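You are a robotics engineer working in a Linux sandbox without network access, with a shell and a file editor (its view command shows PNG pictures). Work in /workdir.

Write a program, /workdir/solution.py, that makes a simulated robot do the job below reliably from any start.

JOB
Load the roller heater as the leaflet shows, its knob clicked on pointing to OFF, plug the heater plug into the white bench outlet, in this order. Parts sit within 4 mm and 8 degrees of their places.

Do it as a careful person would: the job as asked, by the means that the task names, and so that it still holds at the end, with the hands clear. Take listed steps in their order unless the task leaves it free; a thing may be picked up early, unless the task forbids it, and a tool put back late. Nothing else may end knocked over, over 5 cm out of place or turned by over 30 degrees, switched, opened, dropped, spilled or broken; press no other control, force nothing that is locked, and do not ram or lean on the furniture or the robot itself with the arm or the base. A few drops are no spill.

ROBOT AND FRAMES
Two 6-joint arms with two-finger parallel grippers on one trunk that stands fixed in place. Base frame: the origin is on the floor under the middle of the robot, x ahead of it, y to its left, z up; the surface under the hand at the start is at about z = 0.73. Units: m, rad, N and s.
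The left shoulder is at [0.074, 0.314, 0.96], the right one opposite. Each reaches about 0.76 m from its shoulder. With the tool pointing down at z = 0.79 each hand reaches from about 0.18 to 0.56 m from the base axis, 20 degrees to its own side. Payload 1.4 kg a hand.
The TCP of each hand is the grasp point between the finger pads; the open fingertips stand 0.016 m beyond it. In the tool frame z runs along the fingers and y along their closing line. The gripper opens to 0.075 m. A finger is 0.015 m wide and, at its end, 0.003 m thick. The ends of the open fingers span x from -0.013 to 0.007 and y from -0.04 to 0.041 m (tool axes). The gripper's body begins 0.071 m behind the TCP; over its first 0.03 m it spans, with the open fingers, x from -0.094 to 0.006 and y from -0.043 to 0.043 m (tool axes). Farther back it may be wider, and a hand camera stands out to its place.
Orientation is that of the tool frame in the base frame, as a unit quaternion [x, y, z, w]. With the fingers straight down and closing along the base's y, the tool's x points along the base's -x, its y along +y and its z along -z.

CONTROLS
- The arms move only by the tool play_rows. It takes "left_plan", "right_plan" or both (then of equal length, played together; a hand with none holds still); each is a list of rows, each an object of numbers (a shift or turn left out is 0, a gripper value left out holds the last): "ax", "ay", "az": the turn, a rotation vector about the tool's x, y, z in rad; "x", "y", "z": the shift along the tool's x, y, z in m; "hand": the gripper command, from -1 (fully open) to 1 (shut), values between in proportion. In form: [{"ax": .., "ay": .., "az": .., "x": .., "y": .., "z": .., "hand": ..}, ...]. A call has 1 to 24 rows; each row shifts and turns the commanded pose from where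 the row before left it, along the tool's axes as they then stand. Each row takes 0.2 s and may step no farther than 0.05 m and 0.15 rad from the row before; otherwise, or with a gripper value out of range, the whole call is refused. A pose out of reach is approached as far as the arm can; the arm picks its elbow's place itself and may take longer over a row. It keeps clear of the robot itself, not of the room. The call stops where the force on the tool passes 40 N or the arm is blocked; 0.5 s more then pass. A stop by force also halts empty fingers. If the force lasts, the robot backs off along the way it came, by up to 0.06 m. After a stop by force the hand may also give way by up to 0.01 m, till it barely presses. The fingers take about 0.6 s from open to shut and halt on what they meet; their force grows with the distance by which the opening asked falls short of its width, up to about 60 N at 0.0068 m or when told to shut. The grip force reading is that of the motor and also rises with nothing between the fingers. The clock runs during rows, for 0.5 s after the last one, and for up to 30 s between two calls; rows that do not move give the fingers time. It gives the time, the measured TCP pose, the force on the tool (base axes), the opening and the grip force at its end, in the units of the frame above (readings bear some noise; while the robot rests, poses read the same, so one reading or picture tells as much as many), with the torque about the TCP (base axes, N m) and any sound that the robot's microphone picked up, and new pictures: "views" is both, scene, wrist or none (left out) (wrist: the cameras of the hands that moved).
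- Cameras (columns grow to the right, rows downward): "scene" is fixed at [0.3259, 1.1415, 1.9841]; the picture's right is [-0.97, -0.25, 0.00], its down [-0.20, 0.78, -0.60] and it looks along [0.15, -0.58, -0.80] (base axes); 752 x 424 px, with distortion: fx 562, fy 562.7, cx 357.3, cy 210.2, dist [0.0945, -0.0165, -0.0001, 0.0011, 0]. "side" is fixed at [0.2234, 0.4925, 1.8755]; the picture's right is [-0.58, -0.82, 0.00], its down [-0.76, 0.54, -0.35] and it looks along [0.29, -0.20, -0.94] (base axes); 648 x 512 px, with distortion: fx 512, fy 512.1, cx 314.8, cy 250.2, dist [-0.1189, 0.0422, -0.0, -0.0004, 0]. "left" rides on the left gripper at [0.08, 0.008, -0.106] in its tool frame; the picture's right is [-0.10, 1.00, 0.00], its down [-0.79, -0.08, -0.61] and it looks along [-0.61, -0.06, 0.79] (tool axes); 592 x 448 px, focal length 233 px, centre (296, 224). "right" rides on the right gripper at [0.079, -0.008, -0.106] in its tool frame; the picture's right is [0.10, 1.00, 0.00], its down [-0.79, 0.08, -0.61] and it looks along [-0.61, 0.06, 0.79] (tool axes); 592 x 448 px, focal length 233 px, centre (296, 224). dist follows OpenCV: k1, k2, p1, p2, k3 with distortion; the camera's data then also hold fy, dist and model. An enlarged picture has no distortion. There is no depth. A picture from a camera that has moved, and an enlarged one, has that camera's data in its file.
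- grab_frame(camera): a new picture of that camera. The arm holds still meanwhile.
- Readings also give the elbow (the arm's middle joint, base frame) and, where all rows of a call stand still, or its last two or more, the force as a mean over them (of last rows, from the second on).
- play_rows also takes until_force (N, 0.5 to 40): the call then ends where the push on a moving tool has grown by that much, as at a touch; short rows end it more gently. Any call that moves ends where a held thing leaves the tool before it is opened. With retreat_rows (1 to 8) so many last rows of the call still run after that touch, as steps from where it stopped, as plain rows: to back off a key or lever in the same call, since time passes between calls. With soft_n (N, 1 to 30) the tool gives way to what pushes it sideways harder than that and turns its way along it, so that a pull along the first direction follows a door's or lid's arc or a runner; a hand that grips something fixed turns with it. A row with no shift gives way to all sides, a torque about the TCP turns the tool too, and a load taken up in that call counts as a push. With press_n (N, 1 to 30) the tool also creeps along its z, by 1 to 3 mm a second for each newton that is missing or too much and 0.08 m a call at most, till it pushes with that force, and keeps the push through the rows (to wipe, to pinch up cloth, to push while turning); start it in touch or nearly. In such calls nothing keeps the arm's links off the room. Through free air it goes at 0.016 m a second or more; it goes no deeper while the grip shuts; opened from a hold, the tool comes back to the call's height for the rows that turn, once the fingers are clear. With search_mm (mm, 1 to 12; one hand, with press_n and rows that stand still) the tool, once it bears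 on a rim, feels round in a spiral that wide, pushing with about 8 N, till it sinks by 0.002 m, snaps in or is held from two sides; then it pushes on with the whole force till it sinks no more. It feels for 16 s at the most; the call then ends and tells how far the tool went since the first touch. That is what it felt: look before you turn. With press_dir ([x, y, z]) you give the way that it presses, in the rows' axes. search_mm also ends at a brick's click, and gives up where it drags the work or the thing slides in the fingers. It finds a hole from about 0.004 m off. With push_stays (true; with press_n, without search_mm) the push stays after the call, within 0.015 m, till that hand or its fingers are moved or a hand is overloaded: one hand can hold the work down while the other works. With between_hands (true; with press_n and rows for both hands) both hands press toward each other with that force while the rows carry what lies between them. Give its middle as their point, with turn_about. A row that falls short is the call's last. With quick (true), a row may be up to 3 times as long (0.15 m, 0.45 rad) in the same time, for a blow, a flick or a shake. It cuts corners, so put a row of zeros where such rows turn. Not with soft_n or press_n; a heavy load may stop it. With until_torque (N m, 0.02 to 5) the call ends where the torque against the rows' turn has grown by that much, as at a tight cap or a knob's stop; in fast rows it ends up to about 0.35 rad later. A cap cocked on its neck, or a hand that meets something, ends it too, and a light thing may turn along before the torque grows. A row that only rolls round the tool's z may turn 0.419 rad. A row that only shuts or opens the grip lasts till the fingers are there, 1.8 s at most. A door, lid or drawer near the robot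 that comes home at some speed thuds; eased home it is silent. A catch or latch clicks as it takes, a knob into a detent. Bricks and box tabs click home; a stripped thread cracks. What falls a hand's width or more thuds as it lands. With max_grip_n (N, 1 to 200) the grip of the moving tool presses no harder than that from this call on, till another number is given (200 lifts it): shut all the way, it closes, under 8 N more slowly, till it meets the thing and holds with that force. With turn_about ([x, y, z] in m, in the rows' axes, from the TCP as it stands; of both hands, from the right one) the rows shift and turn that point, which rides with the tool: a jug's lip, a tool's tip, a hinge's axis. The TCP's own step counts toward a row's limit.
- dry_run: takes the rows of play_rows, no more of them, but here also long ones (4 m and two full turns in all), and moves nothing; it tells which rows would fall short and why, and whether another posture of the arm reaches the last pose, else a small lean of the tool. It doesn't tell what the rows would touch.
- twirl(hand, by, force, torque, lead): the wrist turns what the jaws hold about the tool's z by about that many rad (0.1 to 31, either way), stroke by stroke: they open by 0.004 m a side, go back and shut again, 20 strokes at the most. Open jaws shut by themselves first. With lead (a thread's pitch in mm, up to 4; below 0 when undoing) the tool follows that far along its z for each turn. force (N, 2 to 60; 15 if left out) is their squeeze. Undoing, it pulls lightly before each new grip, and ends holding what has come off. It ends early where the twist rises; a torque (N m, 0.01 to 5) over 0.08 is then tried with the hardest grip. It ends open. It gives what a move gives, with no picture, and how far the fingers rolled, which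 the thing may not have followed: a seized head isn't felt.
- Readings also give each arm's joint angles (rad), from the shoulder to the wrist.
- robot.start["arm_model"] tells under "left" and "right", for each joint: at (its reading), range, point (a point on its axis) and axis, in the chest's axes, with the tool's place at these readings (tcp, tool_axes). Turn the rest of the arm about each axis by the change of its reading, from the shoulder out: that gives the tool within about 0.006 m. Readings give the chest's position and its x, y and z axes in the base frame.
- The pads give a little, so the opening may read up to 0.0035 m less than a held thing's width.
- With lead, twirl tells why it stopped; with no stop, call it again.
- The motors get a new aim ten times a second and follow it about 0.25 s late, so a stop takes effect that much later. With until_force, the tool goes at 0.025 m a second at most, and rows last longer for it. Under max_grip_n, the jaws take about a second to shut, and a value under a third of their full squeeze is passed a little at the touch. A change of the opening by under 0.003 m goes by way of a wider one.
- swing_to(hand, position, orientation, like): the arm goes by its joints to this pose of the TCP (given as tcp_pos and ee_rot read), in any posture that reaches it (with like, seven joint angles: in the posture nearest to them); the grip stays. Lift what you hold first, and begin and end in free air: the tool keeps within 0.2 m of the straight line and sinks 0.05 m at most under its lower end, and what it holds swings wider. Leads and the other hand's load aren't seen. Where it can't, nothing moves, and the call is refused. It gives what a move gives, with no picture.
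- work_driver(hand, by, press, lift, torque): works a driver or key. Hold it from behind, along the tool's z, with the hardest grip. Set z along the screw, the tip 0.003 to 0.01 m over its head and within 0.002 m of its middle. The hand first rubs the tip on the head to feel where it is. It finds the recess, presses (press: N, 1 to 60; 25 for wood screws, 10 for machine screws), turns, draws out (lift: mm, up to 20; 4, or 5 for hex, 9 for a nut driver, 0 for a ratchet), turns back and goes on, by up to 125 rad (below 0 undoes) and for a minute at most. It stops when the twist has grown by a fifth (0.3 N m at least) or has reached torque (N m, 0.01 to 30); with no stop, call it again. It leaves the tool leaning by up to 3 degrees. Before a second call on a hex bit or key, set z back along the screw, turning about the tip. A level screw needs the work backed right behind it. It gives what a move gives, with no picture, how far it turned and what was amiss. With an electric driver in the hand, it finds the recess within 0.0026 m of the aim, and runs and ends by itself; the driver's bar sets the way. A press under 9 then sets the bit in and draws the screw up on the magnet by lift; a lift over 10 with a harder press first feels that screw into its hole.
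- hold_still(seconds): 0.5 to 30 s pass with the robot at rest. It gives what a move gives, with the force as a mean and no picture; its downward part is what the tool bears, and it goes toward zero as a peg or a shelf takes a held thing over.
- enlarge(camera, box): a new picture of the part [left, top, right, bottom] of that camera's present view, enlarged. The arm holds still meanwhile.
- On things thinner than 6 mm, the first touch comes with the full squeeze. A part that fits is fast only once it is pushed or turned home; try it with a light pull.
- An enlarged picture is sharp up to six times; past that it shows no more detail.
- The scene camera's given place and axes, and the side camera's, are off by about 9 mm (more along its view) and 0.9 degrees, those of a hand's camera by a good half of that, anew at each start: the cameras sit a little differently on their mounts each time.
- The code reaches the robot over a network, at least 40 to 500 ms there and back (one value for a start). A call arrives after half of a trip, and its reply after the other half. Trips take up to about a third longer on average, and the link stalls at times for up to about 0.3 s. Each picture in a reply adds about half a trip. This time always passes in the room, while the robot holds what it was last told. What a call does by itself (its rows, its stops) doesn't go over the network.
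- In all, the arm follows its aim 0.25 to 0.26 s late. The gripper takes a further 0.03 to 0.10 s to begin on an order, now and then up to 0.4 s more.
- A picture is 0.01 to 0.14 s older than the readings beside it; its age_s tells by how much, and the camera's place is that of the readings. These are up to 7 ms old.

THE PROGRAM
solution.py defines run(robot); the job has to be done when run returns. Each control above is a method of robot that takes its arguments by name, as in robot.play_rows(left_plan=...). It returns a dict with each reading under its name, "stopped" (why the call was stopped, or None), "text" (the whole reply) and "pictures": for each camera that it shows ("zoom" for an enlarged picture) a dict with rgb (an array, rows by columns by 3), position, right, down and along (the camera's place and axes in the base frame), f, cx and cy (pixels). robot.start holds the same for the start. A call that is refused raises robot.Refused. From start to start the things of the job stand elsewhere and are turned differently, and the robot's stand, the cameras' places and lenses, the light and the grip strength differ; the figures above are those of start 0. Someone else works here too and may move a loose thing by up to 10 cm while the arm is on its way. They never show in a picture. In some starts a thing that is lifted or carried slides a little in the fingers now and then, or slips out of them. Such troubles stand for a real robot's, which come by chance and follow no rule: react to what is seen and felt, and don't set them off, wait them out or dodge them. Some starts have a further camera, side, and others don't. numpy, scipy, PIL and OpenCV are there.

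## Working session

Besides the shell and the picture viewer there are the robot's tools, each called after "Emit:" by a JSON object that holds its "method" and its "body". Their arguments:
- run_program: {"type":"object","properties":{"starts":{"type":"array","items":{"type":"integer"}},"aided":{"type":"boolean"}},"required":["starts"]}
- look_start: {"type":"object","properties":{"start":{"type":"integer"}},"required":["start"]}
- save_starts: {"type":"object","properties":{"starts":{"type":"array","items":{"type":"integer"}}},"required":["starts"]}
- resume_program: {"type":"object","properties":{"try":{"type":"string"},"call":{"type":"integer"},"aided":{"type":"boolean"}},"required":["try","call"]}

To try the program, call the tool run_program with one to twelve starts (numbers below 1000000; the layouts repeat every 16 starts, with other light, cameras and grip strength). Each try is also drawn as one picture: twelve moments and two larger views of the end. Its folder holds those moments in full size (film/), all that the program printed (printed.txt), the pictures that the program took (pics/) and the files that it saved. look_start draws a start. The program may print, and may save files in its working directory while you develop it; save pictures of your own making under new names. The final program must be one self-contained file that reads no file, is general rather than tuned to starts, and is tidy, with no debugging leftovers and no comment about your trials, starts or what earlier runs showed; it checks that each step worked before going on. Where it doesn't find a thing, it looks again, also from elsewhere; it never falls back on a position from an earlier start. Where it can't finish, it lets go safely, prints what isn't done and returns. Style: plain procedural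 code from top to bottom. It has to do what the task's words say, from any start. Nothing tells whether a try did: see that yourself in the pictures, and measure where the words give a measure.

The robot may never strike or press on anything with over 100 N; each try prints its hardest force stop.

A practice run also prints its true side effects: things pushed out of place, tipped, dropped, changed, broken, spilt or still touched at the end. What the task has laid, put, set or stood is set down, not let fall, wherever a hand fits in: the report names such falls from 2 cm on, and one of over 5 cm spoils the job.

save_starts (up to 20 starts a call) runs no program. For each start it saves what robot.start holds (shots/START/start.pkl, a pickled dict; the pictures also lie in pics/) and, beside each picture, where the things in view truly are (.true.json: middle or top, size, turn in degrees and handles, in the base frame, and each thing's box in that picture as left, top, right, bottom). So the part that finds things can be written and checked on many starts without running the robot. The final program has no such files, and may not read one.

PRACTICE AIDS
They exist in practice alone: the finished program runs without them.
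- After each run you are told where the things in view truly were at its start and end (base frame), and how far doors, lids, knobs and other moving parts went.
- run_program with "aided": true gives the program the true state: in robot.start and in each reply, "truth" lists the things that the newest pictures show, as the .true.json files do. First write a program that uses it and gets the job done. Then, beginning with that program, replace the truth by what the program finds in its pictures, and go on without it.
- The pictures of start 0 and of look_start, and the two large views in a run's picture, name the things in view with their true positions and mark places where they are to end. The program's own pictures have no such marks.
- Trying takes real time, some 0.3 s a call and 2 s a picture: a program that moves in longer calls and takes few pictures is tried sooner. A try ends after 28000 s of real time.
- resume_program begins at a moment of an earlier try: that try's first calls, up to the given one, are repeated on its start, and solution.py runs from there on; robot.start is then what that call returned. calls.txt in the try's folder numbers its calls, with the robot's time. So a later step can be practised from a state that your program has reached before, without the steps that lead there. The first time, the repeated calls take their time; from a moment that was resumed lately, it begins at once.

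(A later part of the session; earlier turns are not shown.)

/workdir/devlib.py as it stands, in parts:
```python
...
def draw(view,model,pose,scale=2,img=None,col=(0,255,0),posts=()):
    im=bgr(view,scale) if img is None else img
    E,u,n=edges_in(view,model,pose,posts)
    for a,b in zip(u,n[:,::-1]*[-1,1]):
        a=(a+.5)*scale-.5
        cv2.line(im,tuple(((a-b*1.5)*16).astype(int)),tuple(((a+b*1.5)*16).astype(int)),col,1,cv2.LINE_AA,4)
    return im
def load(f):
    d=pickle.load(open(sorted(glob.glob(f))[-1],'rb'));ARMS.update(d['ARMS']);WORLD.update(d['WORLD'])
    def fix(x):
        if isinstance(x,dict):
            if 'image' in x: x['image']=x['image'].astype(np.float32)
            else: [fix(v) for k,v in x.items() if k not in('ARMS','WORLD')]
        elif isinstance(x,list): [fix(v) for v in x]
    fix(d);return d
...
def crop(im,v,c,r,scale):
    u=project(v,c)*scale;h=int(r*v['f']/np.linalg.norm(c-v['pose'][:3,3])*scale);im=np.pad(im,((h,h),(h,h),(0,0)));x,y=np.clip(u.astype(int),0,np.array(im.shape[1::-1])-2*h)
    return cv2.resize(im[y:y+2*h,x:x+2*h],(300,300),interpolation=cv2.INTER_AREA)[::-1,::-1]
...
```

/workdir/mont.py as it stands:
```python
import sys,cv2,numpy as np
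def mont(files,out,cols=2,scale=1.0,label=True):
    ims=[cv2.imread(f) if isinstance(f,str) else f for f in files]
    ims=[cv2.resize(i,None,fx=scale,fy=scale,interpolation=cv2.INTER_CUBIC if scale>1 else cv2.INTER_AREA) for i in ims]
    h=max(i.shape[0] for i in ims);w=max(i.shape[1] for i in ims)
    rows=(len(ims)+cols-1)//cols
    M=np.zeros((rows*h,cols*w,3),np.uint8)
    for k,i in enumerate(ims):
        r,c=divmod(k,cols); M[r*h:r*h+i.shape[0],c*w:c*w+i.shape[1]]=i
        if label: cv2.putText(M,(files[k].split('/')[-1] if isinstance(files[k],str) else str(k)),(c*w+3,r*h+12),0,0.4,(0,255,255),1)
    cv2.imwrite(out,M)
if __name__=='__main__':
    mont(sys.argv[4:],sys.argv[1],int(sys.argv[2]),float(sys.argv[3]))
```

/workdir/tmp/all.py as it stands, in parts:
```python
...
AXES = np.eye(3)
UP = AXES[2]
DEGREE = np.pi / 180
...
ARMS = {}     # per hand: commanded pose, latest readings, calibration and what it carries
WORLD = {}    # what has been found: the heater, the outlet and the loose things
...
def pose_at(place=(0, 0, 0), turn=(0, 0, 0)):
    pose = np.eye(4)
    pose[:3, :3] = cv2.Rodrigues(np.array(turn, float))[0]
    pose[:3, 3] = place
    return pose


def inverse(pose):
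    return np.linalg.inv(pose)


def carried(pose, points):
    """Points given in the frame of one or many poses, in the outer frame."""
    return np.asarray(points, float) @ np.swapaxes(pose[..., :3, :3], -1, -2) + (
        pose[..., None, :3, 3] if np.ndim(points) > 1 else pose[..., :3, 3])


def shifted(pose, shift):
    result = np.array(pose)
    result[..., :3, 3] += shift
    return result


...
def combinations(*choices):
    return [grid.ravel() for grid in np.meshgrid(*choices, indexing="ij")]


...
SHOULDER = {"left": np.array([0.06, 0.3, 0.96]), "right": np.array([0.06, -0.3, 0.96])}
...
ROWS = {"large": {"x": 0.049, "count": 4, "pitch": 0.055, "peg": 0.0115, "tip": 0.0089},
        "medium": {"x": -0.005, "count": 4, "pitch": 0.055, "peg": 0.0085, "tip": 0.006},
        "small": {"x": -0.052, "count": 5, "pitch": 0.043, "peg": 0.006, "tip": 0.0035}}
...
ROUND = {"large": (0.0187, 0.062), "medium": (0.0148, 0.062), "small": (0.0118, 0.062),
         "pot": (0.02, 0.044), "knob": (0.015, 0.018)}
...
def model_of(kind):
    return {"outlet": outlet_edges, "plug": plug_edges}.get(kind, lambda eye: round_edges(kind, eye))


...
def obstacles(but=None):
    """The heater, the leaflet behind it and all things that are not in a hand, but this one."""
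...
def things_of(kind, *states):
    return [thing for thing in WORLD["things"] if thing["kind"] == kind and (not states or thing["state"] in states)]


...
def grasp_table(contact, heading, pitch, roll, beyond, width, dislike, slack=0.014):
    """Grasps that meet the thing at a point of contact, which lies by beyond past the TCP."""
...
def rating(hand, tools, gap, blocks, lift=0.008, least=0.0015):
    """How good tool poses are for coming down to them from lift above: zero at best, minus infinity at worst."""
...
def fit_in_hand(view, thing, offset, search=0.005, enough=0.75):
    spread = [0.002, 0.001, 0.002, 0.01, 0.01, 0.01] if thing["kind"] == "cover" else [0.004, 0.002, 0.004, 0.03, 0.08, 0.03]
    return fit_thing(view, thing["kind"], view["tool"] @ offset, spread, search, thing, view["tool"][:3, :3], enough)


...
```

View /workdir/runs/033_start254/m.png

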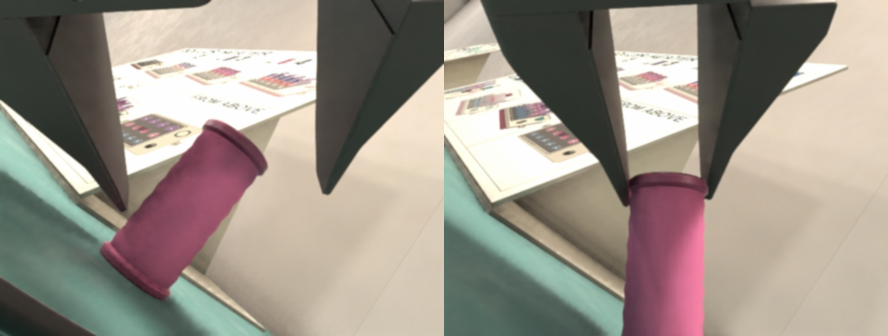

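View /workdir/runs/033_start254/film.png

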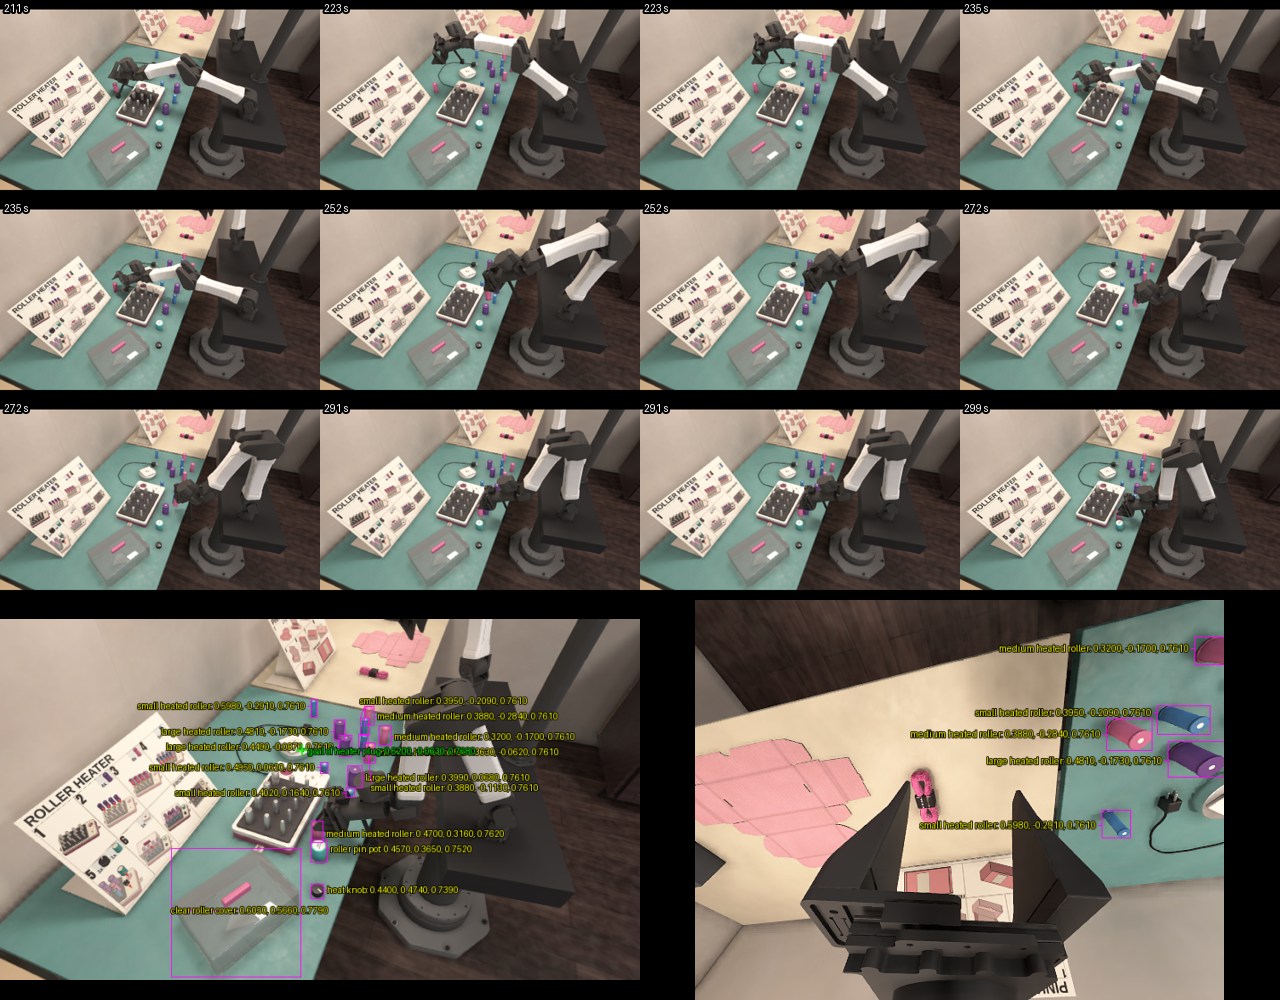

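```bash
cd /workdir; ls runs/033_start254/*.pkl; cat src/30_vision* | sed -n 1,315p
```

```text
runs/033_start254/d0100_hover.pkl
runs/033_start254/d0114_load.pkl
runs/033_start254/d0114_seek.pkl
runs/033_start254/d0117_load.pkl
runs/033_start254/d0117_seek.pkl
runs/033_start254/d0120_load.pkl
runs/033_start254/d0120_seek.pkl
runs/033_start254/d0123_load.pkl
runs/033_start254/d0123_seek.pkl
# ---------------------------------------------------------------- pictures

def project(view, points):
    """Pixel positions of points; those behind the camera land far outside the picture."""
    local = (np.asarray(points) - view["pose"][:3, 3]) @ view["pose"][:3, :3]
    pixels = local[..., :2] / np.maximum(local[..., 2:], 1e-3) * view["f"] + view["centre"]
    return np.where(local[..., 2:] > 1e-3, np.clip(pixels, -5000, 5000), -5000)


def ray(view, pixel):
    return unit(view["pose"][:3, :3] @ np.r_[(np.asarray(pixel) - view["centre"]) / view["f"], 1])


def sample(image, pixels, outside=None):
    flat = np.asarray(pixels, np.float32).reshape(-1, 2)
    grid = np.concatenate([flat, np.zeros((-len(flat) % 1024, 2), np.float32)]).reshape(-1, 1024, 2)
    border = cv2.BORDER_REPLICATE if outside is None else cv2.BORDER_CONSTANT
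    values = cv2.remap(image, grid, None, cv2.INTER_LINEAR, borderMode=border, borderValue=(outside or 0,) * 3)
    return values.reshape((-1,) + image.shape[2:])[:len(flat)].reshape(np.shape(pixels)[:-1] + image.shape[2:])


def in_sight(view, points):
    """Which points lie in the picture and not behind the hand."""
    return sample(view["mask"], project(view, points), outside=255) == 0


def mask_off(view, points):
    """Mark the picture as hidden behind the convex body with these corners."""
    cv2.fillConvexPoly(view["mask"], cv2.convexHull(project(view, points).astype(np.int32)), 255)


def mask_hand(view, tool, gap):
    for sign in (-1, 1):
        for part in (FINGER[:2], FINGER[1:]):
            mask_off(view, carried(tool, [(x, sign * (gap / 2 + y), z + 0.0015) for z, back, thick in part
                                          for x in (back, 0.0075) for y in (-0.0015, thick + 0.0015)]))
    wide = max(gap / 2 + 0.03, 0.048)
    mask_off(view, carried(tool, np.transpose(combinations((-0.094, 0.008), (-wide, wide), (-0.055, -0.1)))))


def view_from(hand, picture, read, gap):
    """A hand camera's picture with the camera's true pose, and the hand masked off."""
    tool = true_pose(hand, read)
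    view = {"hand": hand, "read": read, "tool": tool, "f": picture["f"],
            "centre": np.array([picture["cx"], picture["cy"]]) - 0.5,
            "pose": tool @ camera_mount(hand, ARMS[hand]["errors"]),
            "image": cv2.GaussianBlur(picture["rgb"].astype(np.float32), (0, 0), 0.7),
            "mask": np.pad(np.zeros(np.array(picture["rgb"].shape[:2]) - 6, np.uint8), 3, constant_values=255)}
    mask_hand(view, tool, gap)
    return view


def camera_mount(hand, errors):
    return ARMS[hand]["mount"] @ pose_at(errors[12:15], errors[15:18])


def given_pose(picture):
    axes = Rotation.from_matrix(np.transpose([picture["right"], picture["down"], picture["along"]]))
    return pose_at(picture["position"], axes.as_rotvec())


def look(robot, hand, around=None, radius=0.06):
    """A new picture of the hand's camera with the arm at rest, enlarged on a place if one is given."""
    arm = ARMS[hand]
    take_readings(robot.hold_still(seconds=0.6))
    whole, box = np.array(arm["picture size"]), None
    if around is not None:
        local = carried(inverse(tool_of(hand) @ camera_mount(hand, arm["errors"])), around)
        depth = max(local[2], 0.03)
        zoom = min(whole[1] / (2 * arm["f"] * radius / depth), 6)
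        size = np.round(whole / zoom)
        corner = np.round(np.clip(local[:2] / depth * arm["f"] + (whole - size) / 2, 0, whole - size))
        box = [int(v) for v in (*corner, *(corner + size))] if zoom > 1.15 else None
    for _ in range(3):
        reply = robot.enlarge(camera=hand, box=box) if box else robot.grab_frame(camera=hand)
        picture = reply["pictures"]["zoom" if box else hand]
        crept = np.linalg.norm(picture["position"] - (arm["raw"] @ arm["mount"])[:3, 3])
        if crept < 0.003:
            break
        note("crept", crept)  #DBG
        take_readings(robot.hold_still(seconds=0.5))
    return view_from(hand, picture, arm["read"], arm["gap"])


def recalibrated(view):
    """An earlier picture with the camera's pose by the present calibration."""
    tool = true_pose(view["hand"], view["read"])
    return dict(view, tool=tool, pose=tool @ camera_mount(view["hand"], ARMS[view["hand"]]["errors"]))


def level_grid(low, high, z, cell):
    """Points of a level plane, in rows along x and columns along y."""
    xs, ys = np.arange(low[0], high[0], cell), np.arange(low[1], high[1], cell)
    return np.stack(np.broadcast_arrays(xs[:, None], ys[None, :], z), -1)


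def laid_flat(view, grid):
    """The picture's colours at the points of a grid, and where the grid is in sight."""
    pixels = project(view, grid)
    return sample(view["image"], pixels), sample(view["mask"], pixels, outside=255) == 0


def disc(radius, cell, hole=-1.0):
    """A filter that averages over a disc or a ring."""
    span = np.arange(-int(radius / cell) - 1, int(radius / cell) + 2) * cell
    distance = np.hypot(span[:, None], span[None, :])
    weights = np.clip((radius - distance) / cell + 0.5, 0, 1) * np.clip((distance - hole) / cell + 0.5, 0, 1)
    return (weights / weights.sum()).astype(np.float32)


def averaged(image, kernel):
    return cv2.filter2D(image.astype(np.float32), -1, kernel, borderType=cv2.BORDER_CONSTANT)


def peaks(score, least, apart):
    """Cells of the highest scores, at least so many cells apart, best first."""
    score = np.array(score, np.float32)
    found = []
    while score.max() > least and len(found) < 30:
        cell = np.unravel_index(score.argmax(), score.shape)
        found.append(cell)
        cv2.circle(score, (int(cell[1]), int(cell[0])), int(apart), -1e9, -1)
    return found


# ---------------------------------------------------------------- fitting a model's edges to pictures
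# A model is a function of the eye's place that gives the edges seen from there, one row for each sample:
# point, direction along the edge, outward direction, and +1 if it is brighter outside, -1 if darker, else 0.

def edges(points, along, outward, contrast=0):
    points = np.atleast_2d(points)
    return np.hstack([points, np.broadcast_to(along, points.shape), np.broadcast_to(outward, points.shape),
                      np.full((len(points), 1), contrast)])


def line(start, end, outward, count, contrast=0):
    start, end = np.array(start, float), np.array(end, float)
    points = start + (end - start) * ((np.arange(count) + 0.5) / count)[:, None]
    return edges(points, unit(end - start), np.array(outward, float), contrast)


def ring(centre, radius, count, contrast=0):
    angles = (np.arange(count) + 0.5) * 2 * np.pi / count
    outward = np.stack([np.cos(angles), np.sin(angles), 0 * angles], 1)
    return edges(centre + radius * outward, outward[:, [1, 0, 2]] * [-1, 1, 0], outward, contrast)


def rectangle(x0, x1, y0, y1, z, corner, counts, contrast=0):
    return np.vstack([line([x, y0 + corner, z], [x, y1 - corner, z], [sign, 0, 0], counts[0], contrast)
                      for x, sign in ((x0, -1), (x1, 1))] +
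                     [line([x0 + corner, y, z], [x1 - corner, y, z], [0, sign, 0], counts[1], contrast)
                      for y, sign in ((y0, -1), (y1, 1))])


def flanks(x, y, radius, z0, z1, eye, count, contrast=0):
    """The two outlines of an upright cylinder."""
    toward = np.arctan2(eye[1] - y, eye[0] - x)
    spread = np.arccos(min(radius / max(np.hypot(eye[0] - x, eye[1] - y), 1e-6), 1))
    sides = [np.array([np.cos(angle), np.sin(angle), 0]) for angle in (toward - spread, toward + spread)]
    return np.vstack([line(radius * side + [x, y, z0], radius * side + [x, y, z1], side, count, contrast)
                      for side in sides])


def box_outline(centre, half, rounding, eye, count, contrast=0):
    """The outline of a box with rounded edges."""
    inner, rows = np.array(half) - rounding, [np.zeros((0, 10))]
    for along, a, b in ((0, 1, 2), (1, 2, 0), (2, 0, 1)):
        for signs in ((-1, -1), (-1, 1), (1, -1), (1, 1)):
            middle = np.array(centre, float)
            middle[[a, b]] += inner[[a, b]] * signs
            sight = eye - middle
            spread = np.arccos(min(rounding / max(np.hypot(sight[a], sight[b]), 1e-6), 1))
            for angle in np.arctan2(sight[b], sight[a]) + np.array([-spread, spread]):
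                if np.cos(angle) * signs[0] > 0 and np.sin(angle) * signs[1] > 0:
                    outward, end = np.cos(angle) * AXES[a] + np.sin(angle) * AXES[b], inner[along] * AXES[along]
                    start = middle + rounding * outward
                    rows.append(line(start - end, start + end, outward, count[along], contrast))
    return np.vstack(rows)


def facing(rows, eye):
    return ((eye - rows[:, :3]) * rows[:, 6:9]).sum(1) > 0


def behind_box(rows, eye, centre, half):
    sight = np.linspace(0.0005, 0.15, 100)[:, None, None] * unit(eye - rows[:, :3]) + rows[:, :3]
    return (np.abs(sight - centre) < half).all(2).any(0)


def behind_posts(points, eye, posts):
    """Which points are hidden by upright cylinders (x, y, radius, foot, top) that they are no part of."""
    if len(posts) == 0:
        return np.zeros(len(points), bool)
    x, y, radius, foot, top = np.asarray(posts, float).T
    dx, dy, dz = (eye - points).T[:, :, None]
    px, py, pz = points[:, 0, None] - x, points[:, 1, None] - y, points[:, 2, None]
    a, b, squared = dx * dx + dy * dy + 1e-12, px * dx + py * dy, px * px + py * py
    root = np.sqrt(np.maximum(b * b - a * (squared - (radius + 0.0005) ** 2), 0))
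    dz = np.where(np.abs(dz) < 1e-6, 1e-6, dz)
    at_foot, at_top = (foot - pz) / dz, (top + 0.0005 - pz) / dz
    enters = np.maximum(np.maximum((-b - root) / a, np.minimum(at_foot, at_top)), 0)
    leaves = np.minimum(np.minimum((-b + root) / a, np.maximum(at_foot, at_top)), 1)
    own = (squared < (radius + 0.0015) ** 2) & (pz > foot - 0.001) & (pz < top + 0.001)
    own &= (squared > (radius - 0.0015) ** 2) | (pz > top - 0.001)
    return ((leaves > enters) & ~own).any(1)


def edges_in(view, model, pose, posts=()):
    """A model's visible edges: their rows, pixels and outward normals in the picture."""
    eye = view["pose"][:3, 3]
    rows = model(carried(inverse(pose), eye))
    points = carried(pose, rows[:, :3])
    seen = in_sight(view, points) & ~behind_posts(points, eye, posts)
    rows, points = rows[seen], points[seen]
    pixels = project(view, points)
    along, outward = (project(view, points + 1e-4 * rows[:, k:k + 3] @ pose[:3, :3].T) - pixels for k in (3, 6))
    normals = unit(along[:, ::-1] * [-1, 1])
    return rows, pixels, normals * np.where((outward * normals).sum(1) < 0, -1, 1)[:, None]


def nearest_edges(view, pixels, normals, contrast, reach):
    """Along each normal: how many pixels away the best edge within reach lies, and its strength."""
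    steps = np.arange(-int(2 * reach) - 3, int(2 * reach) + 4) / 2
    across = pixels[:, None] + normals[:, None] * steps[None, :, None]
    along = normals[:, None, ::-1] * [-1, 1]
    colours = sum(sample(view["image"], across + k * along) for k in (-1.2, 0, 1.2)) / 3
    slope, steps = (colours[:, 3:] - colours[:, :-3]) / 1.5, (steps[3:] + steps[:-3]) / 2
    strength = np.where(contrast[:, None] * slope.sum(2) < 0, 0, np.linalg.norm(slope, axis=2) / 3 ** 0.5)
    peak = (strength[:, 1:-1] >= strength[:, 2:]) & (strength[:, 1:-1] > strength[:, :-2])
    nearness = np.exp(-0.5 * (steps[1:-1] / (0.7 * reach)) ** 2)
    best = (np.sqrt(np.minimum(strength[:, 1:-1], 40)) * peak * nearness).argmax(1) + 1
    row = np.arange(len(pixels))
    before, top, after = (strength[row, best + k] for k in (-1, 0, 1))
    fraction = np.clip(0.5 * (before - after) / np.minimum(before - 2 * top + after, -1e-6), -1, 1)
    return steps[best] + fraction / 2, top * peak[row, best - 1]


def fit_edges(views, model, pose, spread, reaches=(8, 5, 3, 2, 1.5), posts=(), axes=AXES, faint=2.0):
    """Move a model, by about spread at most along and about the axes, till its edges lie on those in the pictures.

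    Gives the pose, the share of the visible edges that were met, and the information matrix of the pose.
    """
    weight = np.kron(np.eye(2), axes) / np.asarray(spread, float)
    start, prior = pose, weight @ weight.T
    for reach in reaches:
        matches = []
        for view in views:
            rows, pixels, normals = edges_in(view, model, pose, posts)
            if len(rows) >= 6:
                away, strength = nearest_edges(view, pixels, normals, rows[:, 9], reach)
                matches.append((view, rows[:, :3], pixels + normals * away[:, None], normals,
                                np.clip((strength - faint) / (3 * faint), 0, 1)))
        if not matches:
            return start, 0.0, prior
        trust = np.concatenate([match[4] for match in matches])
        for sharpness in (2.5, 3.0, 3.5, 4.0):
            slopes, misses = [], []
            for view, local, targets, normals, _ in matches:
                points = carried(pose, local)
                pixels = project(view, points)
                camera = view["pose"][:3, :3]
                depth = (points - view["pose"][:3, 3]) @ camera[:, 2]
                slope = np.c_[normals * view["f"], -((pixels - view["centre"]) * normals).sum(1)] @ camera.T
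                slope /= depth[:, None]
                slopes.append(np.hstack([slope, np.cross(points - pose[:3, 3], slope)]))
                misses.append(((targets - pixels) * normals).sum(1))
            slopes, misses = np.vstack(slopes), np.concatenate(misses)
            scale = max(0.5, reach / sharpness)
            weights = trust / (1 + (misses / scale) ** 2) ** 2 / (2 * scale) ** 2
            information = slopes.T @ (slopes * weights[:, None]) + prior
            pose = nudged(pose, np.linalg.solve(information,
                                                slopes.T @ (weights * misses) - prior @ change_to(pose, start)))
    return pose, float(((np.abs(misses) < 0.8) & (trust > 0)).mean()), information


def fit_or_seek(view, model, pose, spread, search, posts, axes=AXES, enough=0.75):
    """Fit a model that should be off by search at most; if that goes badly, seek it three times as far off."""
    widest = max(search * view["f"] / np.linalg.norm(pose[:3, 3] - view["pose"][:3, 3]), 3)
    reaches = np.geomspace(widest, 1.5, 2 + int(np.log(widest / 1.5) / 0.45))
    fitted, share, _ = fit_edges([view], model, pose, spread, reaches, posts, axes)
    if share < enough:
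        shift = (swung_onto_edges(view, model, pose, 2 * int(1.5 * widest), posts=posts) - pose)[:3, 3]
        second, second_share, _ = fit_edges([view], model, shifted(pose, shift), spread, reaches, posts, axes)
        if second_share > share:
            return second, second_share
    return fitted, share


def swung_onto_edges(view, model, pose, span, rolls=(0.0,), posts=()):
    """Coarse search: swing the model about the camera, by up to span pixels, onto the picture's edges."""
    soft = cv2.GaussianBlur(view["image"], (0, 0), 1.4)
    gradient = np.dstack([cv2.Sobel(soft, cv2.CV_32F, 1, 0), cv2.Sobel(soft, cv2.CV_32F, 0, 1)]) / 24
    gradient = np.pad(gradient, ((span, span), (span, span), (0, 0)))
    steps = np.arange(0, 2 * span + 1, 2)
    eye = pose_at(view["pose"][:3, 3])
    best, best_score = pose, -1
    for roll in rolls:
        rolled = eye @ pose_at(turn=roll * unit(pose[:3, 3] - eye[:3, 3])) @ inverse(eye) @ pose
        rows, pixels, normals = edges_in(view, model, rolled, posts)
        if len(rows) < 6:
            continue
        score = np.zeros((len(steps), len(steps)))
        for (column, row), (nx, ny), contrast in zip(np.round(pixels).astype(int), normals, rows[:, 9]):
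            patch = gradient[row:row + 2 * span + 1:2, column:column + 2 * span + 1:2]
            across, along = patch[..., :3] * nx + patch[..., 3:] * ny, patch[..., 3:] * nx - patch[..., :3] * ny
            strength = np.maximum((np.abs(across) - np.abs(along)).sum(2), 0)
            score += strength / (strength + 6) * (contrast * across.sum(2) >= 0) / len(rows)
        if score.max() > best_score:
            row, column = np.unravel_index(score.argmax(), score.shape)
            middle = pixels.mean(0)
            swing = np.cross(ray(view, middle), ray(view, middle + steps[[column, row]] - span))
            best, best_score = eye @ pose_at(turn=swing) @ inverse(eye) @ rolled, score.max()
    return best
```

```bash
cd /workdir; cat src/42_find* src/44_things*
```

```text
# ---------------------------------------------------------------- finding the loose things

def colours_of(view):
    """Masks of the colours in a picture, judged against the bench's, and its brightness."""
    if "colours" not in view:
        logs = np.log(view["image"] + 2) - np.log(bench_colour(view) + 2).astype(np.float32)
        red, blue, light = logs[..., 0] - logs[..., 1], logs[..., 2] - logs[..., 1], logs[..., 1]
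        grey = (red > 0.13) & (red < 0.6) & (blue > -0.2) & (blue < 0.28)
        masks = {"large": (red > 0.38) & (blue > 0.28) & (blue > 0.58 * red),
                 "medium": (red > 0.55) & (blue > 0.1) & (blue < 0.58 * red),
                 "small": (red < 0.2) & (blue > 0.18), "bench": (np.abs(red) < 0.13) & (np.abs(blue) < 0.1),
                 "white": grey & (light > 0.1), "black": grey & (light < -0.25) | (light < -0.9) & (blue < 0.3),
                 "light": light, "seen": view["mask"] == 0}
        view["colours"] = {name: mask.astype(np.float32) for name, mask in masks.items()}
    return view["colours"]


def flat_colours(view, grid, *names):
    pixels = project(view, grid).astype(np.float32)
    return [sample(colours_of(view)[name], pixels, outside=0) for name in names]


def bench_grid(view, height, cell, reach=0.42):
    """A level grid over the part of the bench that is near the camera."""
    eye = view["pose"][:2, 3]
    return level_grid(np.maximum(eye - reach, (0.18, -0.45)), np.minimum(eye + reach, (0.92, 0.92)),
                      BENCH_Z + height, cell)


def well_seen(view, points, fineness=1.7):
    """Which points the camera sees from near enough and steeply enough to tell what stands there."""
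    sight = points - view["pose"][:3, 3]
    distance = np.linalg.norm(sight, axis=-1)
    return (distance < 0.45) & (-sight[..., 2] > fineness * distance ** 2) & (-sight[..., 2] > 0.2 * distance)


def patches_in(mask, grid):
    """The rectangles round the patches of a mask on a grid: middle, long side as a vector, and short side."""
    cell, found = grid[1, 0, 0] - grid[0, 0, 0], []
    for outline in cv2.findContours(mask.astype(np.uint8), cv2.RETR_EXTERNAL, cv2.CHAIN_APPROX_NONE)[0]:
        corners = cv2.boxPoints(cv2.minAreaRect(outline))[:, ::-1] * cell + grid[0, 0, :2]
        short, long = sorted(np.diff(corners[:3], axis=0), key=np.linalg.norm)
        found.append((corners.mean(0), long, np.linalg.norm(short)))
    return found


def standing_rollers(view):
    """Kinds and rough poses of rollers, by the white dot in a coloured top."""
    cell = 0.002
    grid = bench_grid(view, ROUND["large"][1], cell)
    light, seen, *masks = flat_colours(view, grid, "light", "seen", *ROWS)
    dot = averaged(light, disc(0.003, cell)) - averaged(light, disc(0.01, cell, 0.006))
    dot = np.clip(dot / 0.3, 0, 1) + 0.1 * dot
    dot *= (averaged(seen, disc(0.01, cell)) > 0.9) & well_seen(view, grid)
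    scores = np.array([dot * averaged(mask, disc(ROUND[kind][0] - 0.002, cell, 0.0065))
                       for kind, mask in zip(ROWS, masks)])
    return [(list(ROWS)[scores[:, i, j].argmax()], pose_at((*grid[i, j, :2], BENCH_Z)))
            for i, j in peaks(scores.max(0), 0.4, 0.02 / cell)]


def fallen_rollers(view):
    """Rough poses of rollers that lie on the bench, where an end is in sight to tell the top by its white dot."""
    cell, eye = 0.002, view["pose"][:3, 3]
    hiding = posts() + [(*carried(cover["pose"], (0, y, 0))[:2], HANDLE[0] + 0.002, cover["pose"][2, 3] + 2 * COVER[2],
                         cover["pose"][2, 3] + HANDLE_Z + HANDLE[2])
                        for cover in things_of("cover") for y in np.linspace(-HANDLE[1], HANDLE[1], 9)]
    found = []
    for kind in ROWS:
        radius, height = ROUND[kind]
        grid = bench_grid(view, radius, cell)
        mask = (flat_colours(view, grid, kind)[0] > 0.5) & well_seen(view, grid)
        mask[mask] = ~behind_posts(grid[mask], eye, [(x, y, wide + 0.003, foot, top) for x, y, wide, foot, top in hiding])
        for middle, long, short in patches_in(mask, grid):
            if not (height - 0.008 < np.linalg.norm(long) < height + 2.5 * radius and 1.5 * radius < short < 3.3 * radius):
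                continue
            long = long * np.sign(long @ (eye[:2] - middle))
            place = pose_at((*middle, BENCH_Z), np.arctan2(-long[1], -long[0]) * UP)
            pose = fit_on_bench(view, kind, place @ resting_poses(kind)[-1], 0.006)[0]
            end = carried(pose, height * UP)
            if unit(eye - end) @ pose[:3, 2] > 0.25:
                dot, rim = (np.median(flat_colours(view, carried(pose, ring(height * UP, size, 12)[:, :3]), "light"))
                            for size in (0.0015, radius - 0.003))
                found.append((kind, pose if dot > rim + 0.35 else pose @ pose_at(height * UP, (np.pi, 0, 0))))
    return found


def standing_pots(view):
    """Rough poses of the pot, by its round white label."""
    cell = 0.002
    grid = bench_grid(view, ROUND["pot"][1], cell)
    white, seen = flat_colours(view, grid, "white", "seen")
    score = averaged(white, disc(0.016, cell)) - 1.5 * averaged(white, disc(0.024, cell, 0.018))
    score *= (averaged(seen, disc(0.022, cell)) > 0.95) & well_seen(view, grid)
    return [("pot", pose_at((*grid[cell][:2], BENCH_Z))) for cell in peaks(score, 0.45, 0.03 / cell)]


def pointer_yaw(view, pose):
    """Where the white line on the top of a knob points, and how much brighter than the rest of it it is."""
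    angles, radii = np.meshgrid(np.arange(0, 360, 3) * DEGREE, np.linspace(0.005, 0.0115, 5), indexing="ij")
    points = np.stack([radii * np.cos(angles), radii * np.sin(angles), 0 * radii + ROUND["knob"][1]], -1)
    light = flat_colours(view, carried(pose, points.reshape(-1, 3)), "light")[0].reshape(radii.shape).mean(1)
    light = sum(np.roll(light, k) for k in range(-2, 3)) / 5
    return angles[light.argmax(), 0], light.max() - np.median(light)


def dark_lumps(view, height, radius):
    """Places on the bench where something black of this size stands."""
    cell = 0.002
    grid = bench_grid(view, height, cell)
    top, seen = flat_colours(view, grid, "black", "seen")
    lump = np.minimum(top, flat_colours(view, grid - (height - 0.002) * UP, "black")[0])
    score = averaged(top + lump, disc(radius, cell)) / 2 - 1.5 * averaged(lump, disc(radius + 0.014, cell, radius + 0.006))
    score *= (averaged(seen, disc(radius + 0.008, cell)) > 0.95) & well_seen(view, grid)
    return [pose_at((*grid[cell][:2], BENCH_Z)) for cell in peaks(score, 0.45, 0.03 / cell)]


def standing_knobs(view):
    found = []
    for pose in dark_lumps(view, ROUND["knob"][1], 0.014):
        yaw, contrast = pointer_yaw(view, pose)
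        if contrast > 0.4:
            found.append(("knob", pose @ pose_at(turn=yaw * UP)))
    return found


def lying_plugs(view):
    """Rough poses of the plug, round pin up, by its black body between the cord and the bright pins."""
    found = []
    for lump in dark_lumps(view, 2 * PLUG[0], 0.012):
        trials = np.array([lump @ pose_at(turn=yaw * UP) @ resting_poses("plug")[0] for yaw in np.arange(0, 360, 5) * DEGREE])
        cord = [(0, 0, 2 * PLUG[2] + z) for z in np.linspace(0.004, 0.02, 5)]
        pins = [(*pin, -z) for pin in [ROUND_PIN] + BLADES for z in np.linspace(0.003, 0.015, 4)]
        black = flat_colours(view, carried(trials, cord), "black")[0].mean(1)
        metal = 1 - sum(flat_colours(view, carried(trials, pins), "black", "bench")).mean(1)
        found.append(("plug", trials[(black + 2 * metal).argmax()]))
    return found


def covers(view):
    """Rough poses of the cover, by its pink handle."""
    grid = bench_grid(view, HANDLE_Z, 0.002, 0.5)
    pink = (flat_colours(view, grid, "medium")[0] > 0.5) & well_seen(view, grid, 1.0)
    return [("cover", pose_at((*middle, BENCH_Z), np.arctan2(-long[0], long[1]) * UP))
            for middle, long, short in patches_in(pink, grid) if 0.06 < np.linalg.norm(long) < 0.125 and 0.01 < short < 0.07]


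def outlets(view):
    """Rough poses of the outlet, by three dark holes in a white plate."""
    cell = 0.001
    rough = bench_grid(view, OUTLET_Z, 0.004)
    white = averaged(flat_colours(view, rough, "white")[0], disc(0.036, 0.004)) * well_seen(view, rough)
    found = []
    for middle in [rough[place] for place in peaks(white, 0.8, 15)[:6]]:
        grid = level_grid(middle - 0.04, middle + 0.04, middle[2], cell)
        light = flat_colours(view, grid, "light")[0]
        dark = np.clip(averaged(light, disc(0.005, cell, 0.0035)) - averaged(light, disc(0.0015, cell)), -1, 0.5)
        trials = [pose_at(turn=yaw * UP) for yaw in np.arange(0, 360, 6) * DEGREE]
        scores = np.array([np.min([np.roll(dark, -np.round(carried(trial, (*hole, 0))[:2] / cell).astype(int), (0, 1))
                                   for hole in [ROUND_PIN] + BLADES], 0)[15:-15, 15:-15] for trial in trials])
        for k in np.argsort(-scores.max((1, 2)))[:1]:
            if scores[k].max() > 0.05:
                place = grid[15:, 15:][np.unravel_index(scores[k].argmax(), scores[k].shape)]
                found += [("outlet", shifted(trials[(k + third * 20) % 60], place)) for third in range(3)]
    return found


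def posts(but=None):
    """The upright round things, as far as they hide others."""
    return [(*thing["pose"][:2, 3], ROUND[thing["kind"]][0], thing["pose"][2, 3],
             thing["pose"][2, 3] + ROUND[thing["kind"]][1])
            for thing in WORLD["things"] if thing is not but and thing["kind"] in ROUND and upright(thing["pose"])
            and thing["state"] != "held"]


def fit_cover(view, pose, spread, axes):
    """The clear cover shows best by its pink tint. If it isn't where expected, its handle is sought first."""
    pink = cv2.GaussianBlur(view["image"] @ np.float32([2.5, -5, 2.5]), (0, 0), 0.7)
    on_handle = cv2.dilate((pink > 100).astype(np.uint8), np.ones((7, 7)))
    view = dict(view, image=np.dstack([pink] * 3), mask=view["mask"] * (1 - on_handle))
    handle, loose = pose @ pose_at(HANDLE_Z * UP), 0.25 * spread[5]
    best, share = fit_or_seek(view, cover_edges, handle, spread, 0.004, (), axes, enough=0)
    if share < 0.9:
        handle = fit_or_seek(dict(view, image=view["image"] / 3), handle_edges, handle, [0.006] * 3 + [0.003, 0.003, loose],
                             0.01, (), enough=0.9)[0]
        for tip, turn in ((0, 0), (0, -loose), (0, loose), (-0.035, 0), (0.035, 0)):
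            fitted, met = fit_or_seek(view, cover_edges, handle @ pose_at(turn=(0, tip, turn)), spread, 0.004, (), axes, enough=0)
            if met > max(share + 0.02 + 1.5 * abs(tip), 0.55):
                best, share = fitted, met
    return best @ pose_at(-HANDLE_Z * UP), share


def fit_thing(view, kind, pose, spread, search=0.004, but=None, axes=AXES, enough=0.75):
    """Fit a thing's edges from a pose that is off by about search. Gives the pose and the share of edges met."""
    if kind == "cover":
        return fit_cover(view, pose, spread, axes)
    return fit_or_seek(view, model_of(kind), pose, spread, search, posts(but), axes, enough)


# ---------------------------------------------------------------- the list of things
# A thing has a kind, a pose, a state ("loose", "held" or "placed") and the quality of its last sighting.

def blocks_of(thing):
    kind, pose = thing["kind"], thing["pose"]
    if kind == "cover":
        return [block(pose, COVER[0], COVER[1], 0, pose[2, 3] + 2 * COVER[2]),
                block(pose, HANDLE[0], HANDLE[1], 0, pose[2, 3] + HANDLE_Z + HANDLE[2])]
    if kind == "outlet":
        return [block(pose, 0, 0, OUTLET_BASE, pose[2, 3] - 0.008), block(pose, OUTLET_PLATE, OUTLET_PLATE, 0, pose[2, 3])]
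    radius, (low, high) = girth_of(kind), carried(pose, [(0, 0, z) for z in span_of(kind)])
    axis = pose_at((low + high) / 2, np.arctan2(*(high - low)[1::-1]) * UP)
    top = max(low[2], high[2]) + radius * np.hypot(*pose[:2, 2])
    cord = [block(axis, 0.03, 0, 0.006, BENCH_Z + 0.016, (0.06, 0))] if kind == "plug" and not upright(pose) else []
    return [block(axis, np.hypot(*(high - low)[:2]) / 2, 0, radius, top)] + cord


def girth_of(kind):
    return ROUND[kind][0] if kind in ROUND else {"plug": PLUG[0] + 0.002, "cover": COVER[0], "outlet": OUTLET_BASE}[kind]


def span_of(kind):
    return (0, ROUND[kind][1]) if kind in ROUND else {"plug": (-PIN_LENGTH, 2 * PLUG[2]), "cover": (0, 2 * HANDLE_Z),
                                                     "outlet": (0, 0)}[kind]


def points_of(kind):
    """Points on the outside of a thing, in its frame."""
    if kind == "cover":
        x, y, z = combinations(np.linspace(-1, 1, 11), np.linspace(-1, 1, 15), (0, 2))
        return (np.c_[x, y, z] * COVER)[np.maximum(np.abs(x), np.abs(y)) > 0.99]
    return np.vstack([ring([0, 0, z], girth_of(kind), 10)[:, :3] for z in np.linspace(*span_of(kind), 3)])


def middle_of(thing):
    return carried(thing["pose"], (0, 0, sum(span_of(thing["kind"])) / 2))


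def things_of(kind, *states):
    return [thing for thing in WORLD["things"] if thing["kind"] == kind and (not states or thing["state"] in states)]


def forget(thing):
    WORLD["things"] = [kept for kept in WORLD["things"] if kept is not thing]
    WORLD["lost"] = middle_of(thing)


def note_fall(hand):
    """The hand's load has slipped out: it has to be found again, and so has all that it may have knocked."""
    place = tool_of(hand)[:3, 3]
    for thing in WORLD["things"]:
        near = np.linalg.norm((middle_of(thing) - place)[:2]) < 0.15
        if thing is ARMS[hand]["load"] or near and thing["state"] == "loose" and thing["kind"] in ROUND:
            forget(thing)
    WORLD["lost"], ARMS[hand]["load"] = place, None


def fit_on_bench(view, kind, pose, search=0.004, but=None, widely=False):
    """Fit a thing that rests on the bench as it does in this pose; widely, allowing for an arm that is far off."""
    turn = 1e-4 if upright(pose) and (kind in ROWS or kind == "pot") else 0.2
    height, tilt, enough = (search, 0.02, 0.75) if widely else (0.002, 0.005, 0)
    return fit_thing(view, kind, pose, [search, search, height, tilt, tilt, turn], search, but, enough=enough)


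def grounded(kind, pose):
    """The pose of a thing on the bench without the error in height that the camera's posture has put into it."""
    resting = min(resting_poses(kind), key=lambda resting: np.linalg.norm((resting - pose)[2, :3] * [1, 1, 10]))
    error = pose[2, 3] - resting[2, 3] - BENCH_Z
    return shifted(pose, -error * UP) if abs(error) < 0.012 else pose


def notice(view):
    """Bring the list of things up to date by a picture."""
    for old in WORLD["things"]:
        old["missed"] += bool(well_seen(view, middle_of(old)) & in_sight(view, middle_of(old)))
    add_sightings(view, [standing_rollers, standing_pots, standing_knobs, lying_plugs, covers, outlets])


def add_sightings(view, detectors):
    sightings = []
    for detect in detectors:
        for kind, pose in detect(view):
            if distances(pose[None, :3, 3] * [1, 1, 0] + (BENCH_Z + 0.03) * UP, heater_blocks())[0] < 0:
                continue
            thing = {"kind": kind, "pose": pose, "state": "loose"}
            known = next((old for old in WORLD["things"] if overlap(old, thing)), None)
            pose, share = fit_on_bench(view, kind, pose, 0.012 if kind == "cover" else 0.004, known)
            thing["pose"] = pose if kind == "outlet" else grounded(kind, pose)
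            thing["quality"] = share / np.linalg.norm(middle_of(thing) - view["pose"][:3, 3]) ** 0.5
            if share > 0.55:
                sightings.append(thing)
    for new in sorted(sightings, key=lambda thing: thing["quality"]):
        rivals = [old for old in WORLD["things"] if overlap(old, new)]
        same = [old for old in rivals if old["kind"] == new["kind"]]
        if any(old["state"] != "loose" for old in rivals):
            continue
        if same:
            moved = np.linalg.norm(middle_of(new) - middle_of(same[0])) > 0.01
            same[0].update(new if moved or new["quality"] > same[0]["quality"] else {}, missed=0)
        elif all(new["quality"] > old["quality"] or old["missed"] > 1 for old in rivals):
            WORLD["things"] = [old for old in WORLD["things"] if not overlap(old, new)] + [dict(new, missed=0)]
    for kind, count in COUNTS.items():
        while len(things_of(kind)) > count:
            forget(max(things_of(kind, "loose"), key=lambda thing: (thing["missed"], -thing["quality"])))


def overlap(one, two):
    apart = np.linalg.norm((middle_of(one) - middle_of(two))[:2])
    return "held" not in (one["state"], two["state"]) and apart < 0.8 * (girth_of(one["kind"]) + girth_of(two["kind"]))


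def missing():
    return [kind for kind, count in COUNTS.items() if len(things_of(kind)) < count]
```

```bash
cd /workdir; cat > t58.py <<'E'
exec(open('devlib.py').read())
ims=[]
for n in ('0114','0123'):
    d=load(f'runs/033_start254/d{n}_seek.pkl');v=d['view'];th=ARMS['left']['load'];off=th['offset']
    print(off[:3,3]*1e3,off[:3,2],'top',carried(off,(0,0,.062))*1e3)
    best=None
    for sl in (0,-.005,-.01,-.015,-.02):
      for sw in (-.3,-.15,0,.15,.3):
        pinch=pose_at((0,0,0.007));g=pinch@pose_at(turn=sw*AXES[1])@pose_at(sl*off[:3,2])@inverse(pinch)@off
        p,s=fit_in_hand(v,th,g,enough=0)
        o=inverse(v['tool'])@p
        if best is None or s>best[0]: best=(s,p,sl,sw,o)
        print(sl,sw,round(s,2),end=' | ')
      print()
    s,p,sl,sw,o=best;print(s,sl,sw,o[:3,2],carried(o,(0,0,.062))*1e3)
    ims.append(draw(v,model_of('medium'),p,1,draw(v,model_of('medium'),v['tool']@off,1,col=(0,255,255)))[::-1,::-1])
cv2.imwrite('m.png',np.hstack(ims))
E
python t58.py
```

```text
[39.122  0.    26.017] [-0.899 -0.    -0.438] top [-16.62    0.     -1.127]
0 -0.3 0.16 | 0 -0.15 0.15 | 0 0 0.18 | 0 0.15 0.22 | 0 0.3 0.21 | 
-0.005 -0.3 0.14 | -0.005 -0.15 0.15 | -0.005 0 0.09 | -0.005 0.15 0.25 | -0.005 0.3 0.16 | 
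-0.01 -0.3 0.18 | -0.01 -0.15 0.17 | -0.01 0 0.13 | -0.01 0.15 0.22 | -0.01 0.3 0.21 | 
-0.015 -0.3 0.27 | -0.015 -0.15 0.3 | -0.015 0 0.31 | -0.015 0.15 0.25 | -0.015 0.3 0.33 | 
-0.02 -0.3 0.36 | -0.02 -0.15 0.41 | -0.02 0 0.41 | -0.02 0.15 0.36 | -0.02 0.3 0.41 | 
0.4146341463414634 -0.02 -0.15 [-0.825  0.007 -0.565] [2.136 2.039 7.705]
[39.122  0.    26.017] [-0.899 -0.    -0.438] top [-16.62    0.     -1.127]
0 -0.3 0.22 | 0 -0.15 0.12 | 0 0 0.23 | 0 0.15 0.18 | 0 0.3 0.12 | 
-0.005 -0.3 0.44 | -0.005 -0.15 0.29 | -0.005 0 0.28 | -0.005 0.15 0.29 | -0.005 0.3 0.17 | 
-0.01 -0.3 0.21 | -0.01 -0.15 0.19 | -0.01 0 0.22 | -0.01 0.15 0.19 | -0.01 0.3 0.31 | 
-0.015 -0.3 0.33 | -0.015 -0.15 0.42 | -0.015 0 0.42 | -0.015 0.15 0.28 | -0.015 0.3 0.39 | 
-0.02 -0.3 0.4 | -0.02 -0.15 0.44 | -0.02 0 0.46 | -0.02 0.15 0.46 | -0.02 0.3 0.3 | 
0.4634146341463415 -0.02 0 [-0.905  0.005 -0.425] [0.955 1.72  7.165]
```

View /workdir/m.png

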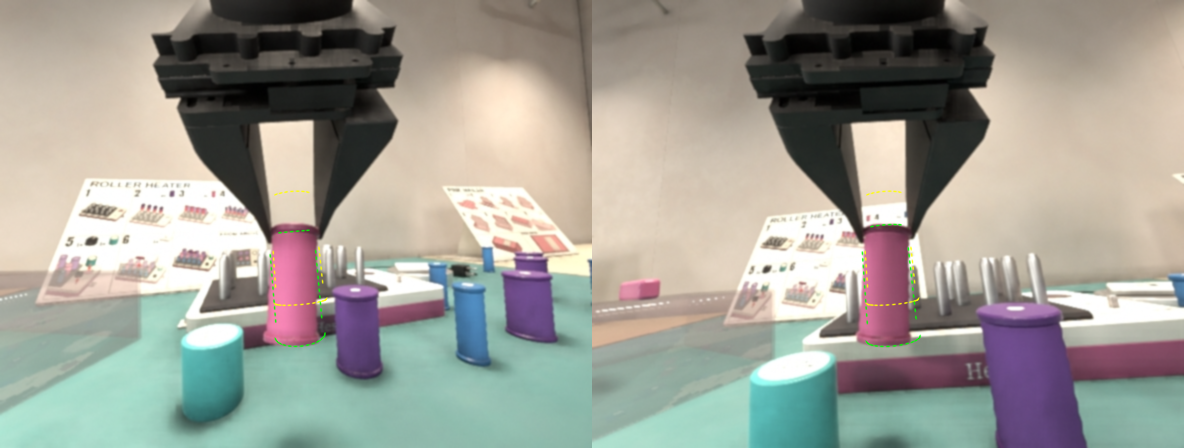

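```bash
cd /workdir; cat > t58.py <<'E'
exec(open('devlib.py').read())
ims=[]
for n in ('0114','0123'):
    d=load(f'runs/033_start254/d{n}_seek.pkl');v=d['view'];th=ARMS['left']['load'];off=th['offset']
    res=[]
    for x in (-.004,0,.004):
     for z in (0.004,.008,.012,.016):
      for sw in (-.3,-.15,0,.15,.3):
        g=pose_at((x,0,z),sw*AXES[1])@shifted(off,-carried(off,(0,0,.062)))
        p,s=fit_in_hand(v,th,g,enough=0)
        o=inverse(v['tool'])@p;res.append((s,p,o))
    res.sort(key=lambda r:-r[0])
    for s,p,o in res[:4]:print(s,o[:3,2],carried(o,(0,0,.062))*1e3)
    ims.append(crop(draw(v,model_of('medium'),res[0][1],3),v,carried(res[0][1],(0,0,.031)),.05,3))
cv2.imwrite('m.png',np.hstack(ims))
E
python t58.py
cat > t59.py <<'E'
exec(open('devlib.py').read())
VERB=False
def study():
    th=min([t for k in ROWS for t in things_of(k,'loose')],key=lambda t:-np.linalg.norm(t['pose'][:2,3]-SHOULDER['left'][:2])*(t['pose'][1,3]>0));print(th['kind'],th['pose'][:3,3],carried(inverse(WORLD['heater']),th['pose'][:3,3]))
    r,h=ROUND[th['kind']];B=obstacles(but=th)
    for rim in (0.006,0.009,0.012):
      for beyond in (-0.003,0.0,0.003,0.006):
        res=[]
        for roll in (15,20,25,30,35,40,45,50):
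            hd,p,ro=combinations(np.arange(-70,40,2.),np.arange(50,85,1.5),(roll,-roll))
            down=(rim+r*np.sin(roll*DEGREE))/np.cos(roll*DEGREE)
            T=grasp_table(th['pose'][:3,3]+(h-down)*UP,hd,p,ro,beyond,2*r,0*p)
            R=rating('left',T['tool'],min(.075,2*r+.0012*roll),B)
            if np.isfinite(R.max()):
                k=R.argmax();res.append('r%d(n%d %.1f h%d p%d)'%(ro[k],np.isfinite(R).sum(),R[k],hd[k],p[k]))
        print(rim,beyond,' '.join(res[:4]))
d=load('runs/030_start254/d0096_hover.pkl');study()
d=load('runs/029_start228/d*_world.pkl');study()
E
python t59.py
```

```text
0.4358974358974359 [-0.822  0.01  -0.569] [0.717 1.887 3.449]
0.4146341463414634 [-0.904  0.    -0.428] [1.094 1.567 6.531]
0.4146341463414634 [-0.897  0.004 -0.442] [1.153 1.545 6.37 ]
0.41304347826086957 [-0.991  0.016 -0.132] [-2.114  2.428 15.606]
0.475 [-0.818 -0.003 -0.575] [-2.181  1.343  7.198]
0.4634146341463415 [-0.956  0.006 -0.293] [ 0.286  1.294 11.209]
0.4634146341463415 [-0.95   0.002 -0.313] [ 0.296  1.221 10.791]
0.43902439024390244 [-0.897  0.005 -0.442] [1.106 1.736 6.574]
medium [0.78  0.135 0.73 ] [ 0.2   -0.071  0.001]
0.006 -0.003 
0.006 0.0 r-50(n1 -5.4 h12 p71)
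0.006 0.003 r-50(n9 -4.2 h14 p71)
0.006 0.006 r-45(n4 -5.0 h16 p71) r-50(n16 -3.2 h14 p71)
0.009 -0.003 
0.009 0.0 
0.009 0.003 
0.009 0.006 r45(n2 -5.3 h-36 p71) r-50(n8 -4.8 h14 p69)
0.012 -0.003 
0.012 0.0 
0.012 0.003 
0.012 0.006 r45(n1 -6.0 h-36 p71)
medium [0.763 0.171 0.73 ] [ 0.19  -0.103  0.   ]
0.006 -0.003 r-25(n1 -4.7 h20 p66) r-30(n9 -2.9 h18 p65) r-35(n39 -1.9 h16 p65) r-40(n79 -1.4 h14 p65)
0.006 0.0 r-25(n3 -3.9 h20 p66) r-30(n18 -2.4 h20 p65) r-35(n49 -1.6 h18 p65) r-40(n95 -1.3 h14 p65)
0.006 0.003 r-25(n7 -3.0 h22 p66) r-30(n25 -1.9 h20 p65) r-35(n61 -1.5 h18 p65) r-40(n125 -1.4 h16 p65)
0.006 0.006 r-20(n3 -4.2 h24 p66) r-25(n15 -2.3 h22 p66) r-30(n36 -1.5 h20 p65) r-35(n69 -1.4 h18 p65)
0.009 -0.003 r-30(n3 -3.6 h18 p65) r-35(n24 -2.4 h16 p65) r-40(n59 -1.8 h14 p65) r-45(n104 -1.6 h12 p65)
0.009 0.0 r-25(n1 -4.8 h20 p65) r-30(n9 -2.9 h18 p65) r-35(n32 -2.0 h18 p65) r-40(n64 -1.6 h14 p65)
0.009 0.003 r-25(n6 -3.9 h20 p65) r-30(n16 -2.3 h20 p65) r-35(n42 -1.8 h18 p65) r-40(n96 -1.6 h14 p63)
0.009 0.006 r-20(n1 -5.2 h24 p66) r-25(n10 -2.9 h22 p65) r-30(n24 -1.9 h20 p65) r-35(n53 -1.8 h18 p63)
0.012 -0.003 r-30(n1 -5.1 h18 p63) r-35(n15 -3.0 h16 p63) r-40(n37 -2.3 h14 p63)
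0.012 0.0 r-30(n6 -3.7 h18 p63) r-35(n21 -2.5 h16 p63) r-40(n44 -2.0 h14 p63)
0.012 0.003 r-25(n3 -4.7 h20 p65) r-30(n6 -2.9 h18 p63) r-35(n26 -2.2 h16 p63) r-40(n69 -1.9 h14 p63)
0.012 0.006 r-25(n5 -3.7 h22 p65) r-30(n14 -2.4 h20 p63) r-35(n36 -2.2 h18 p63) r-40(n80 -2.2 h14 p62)
```

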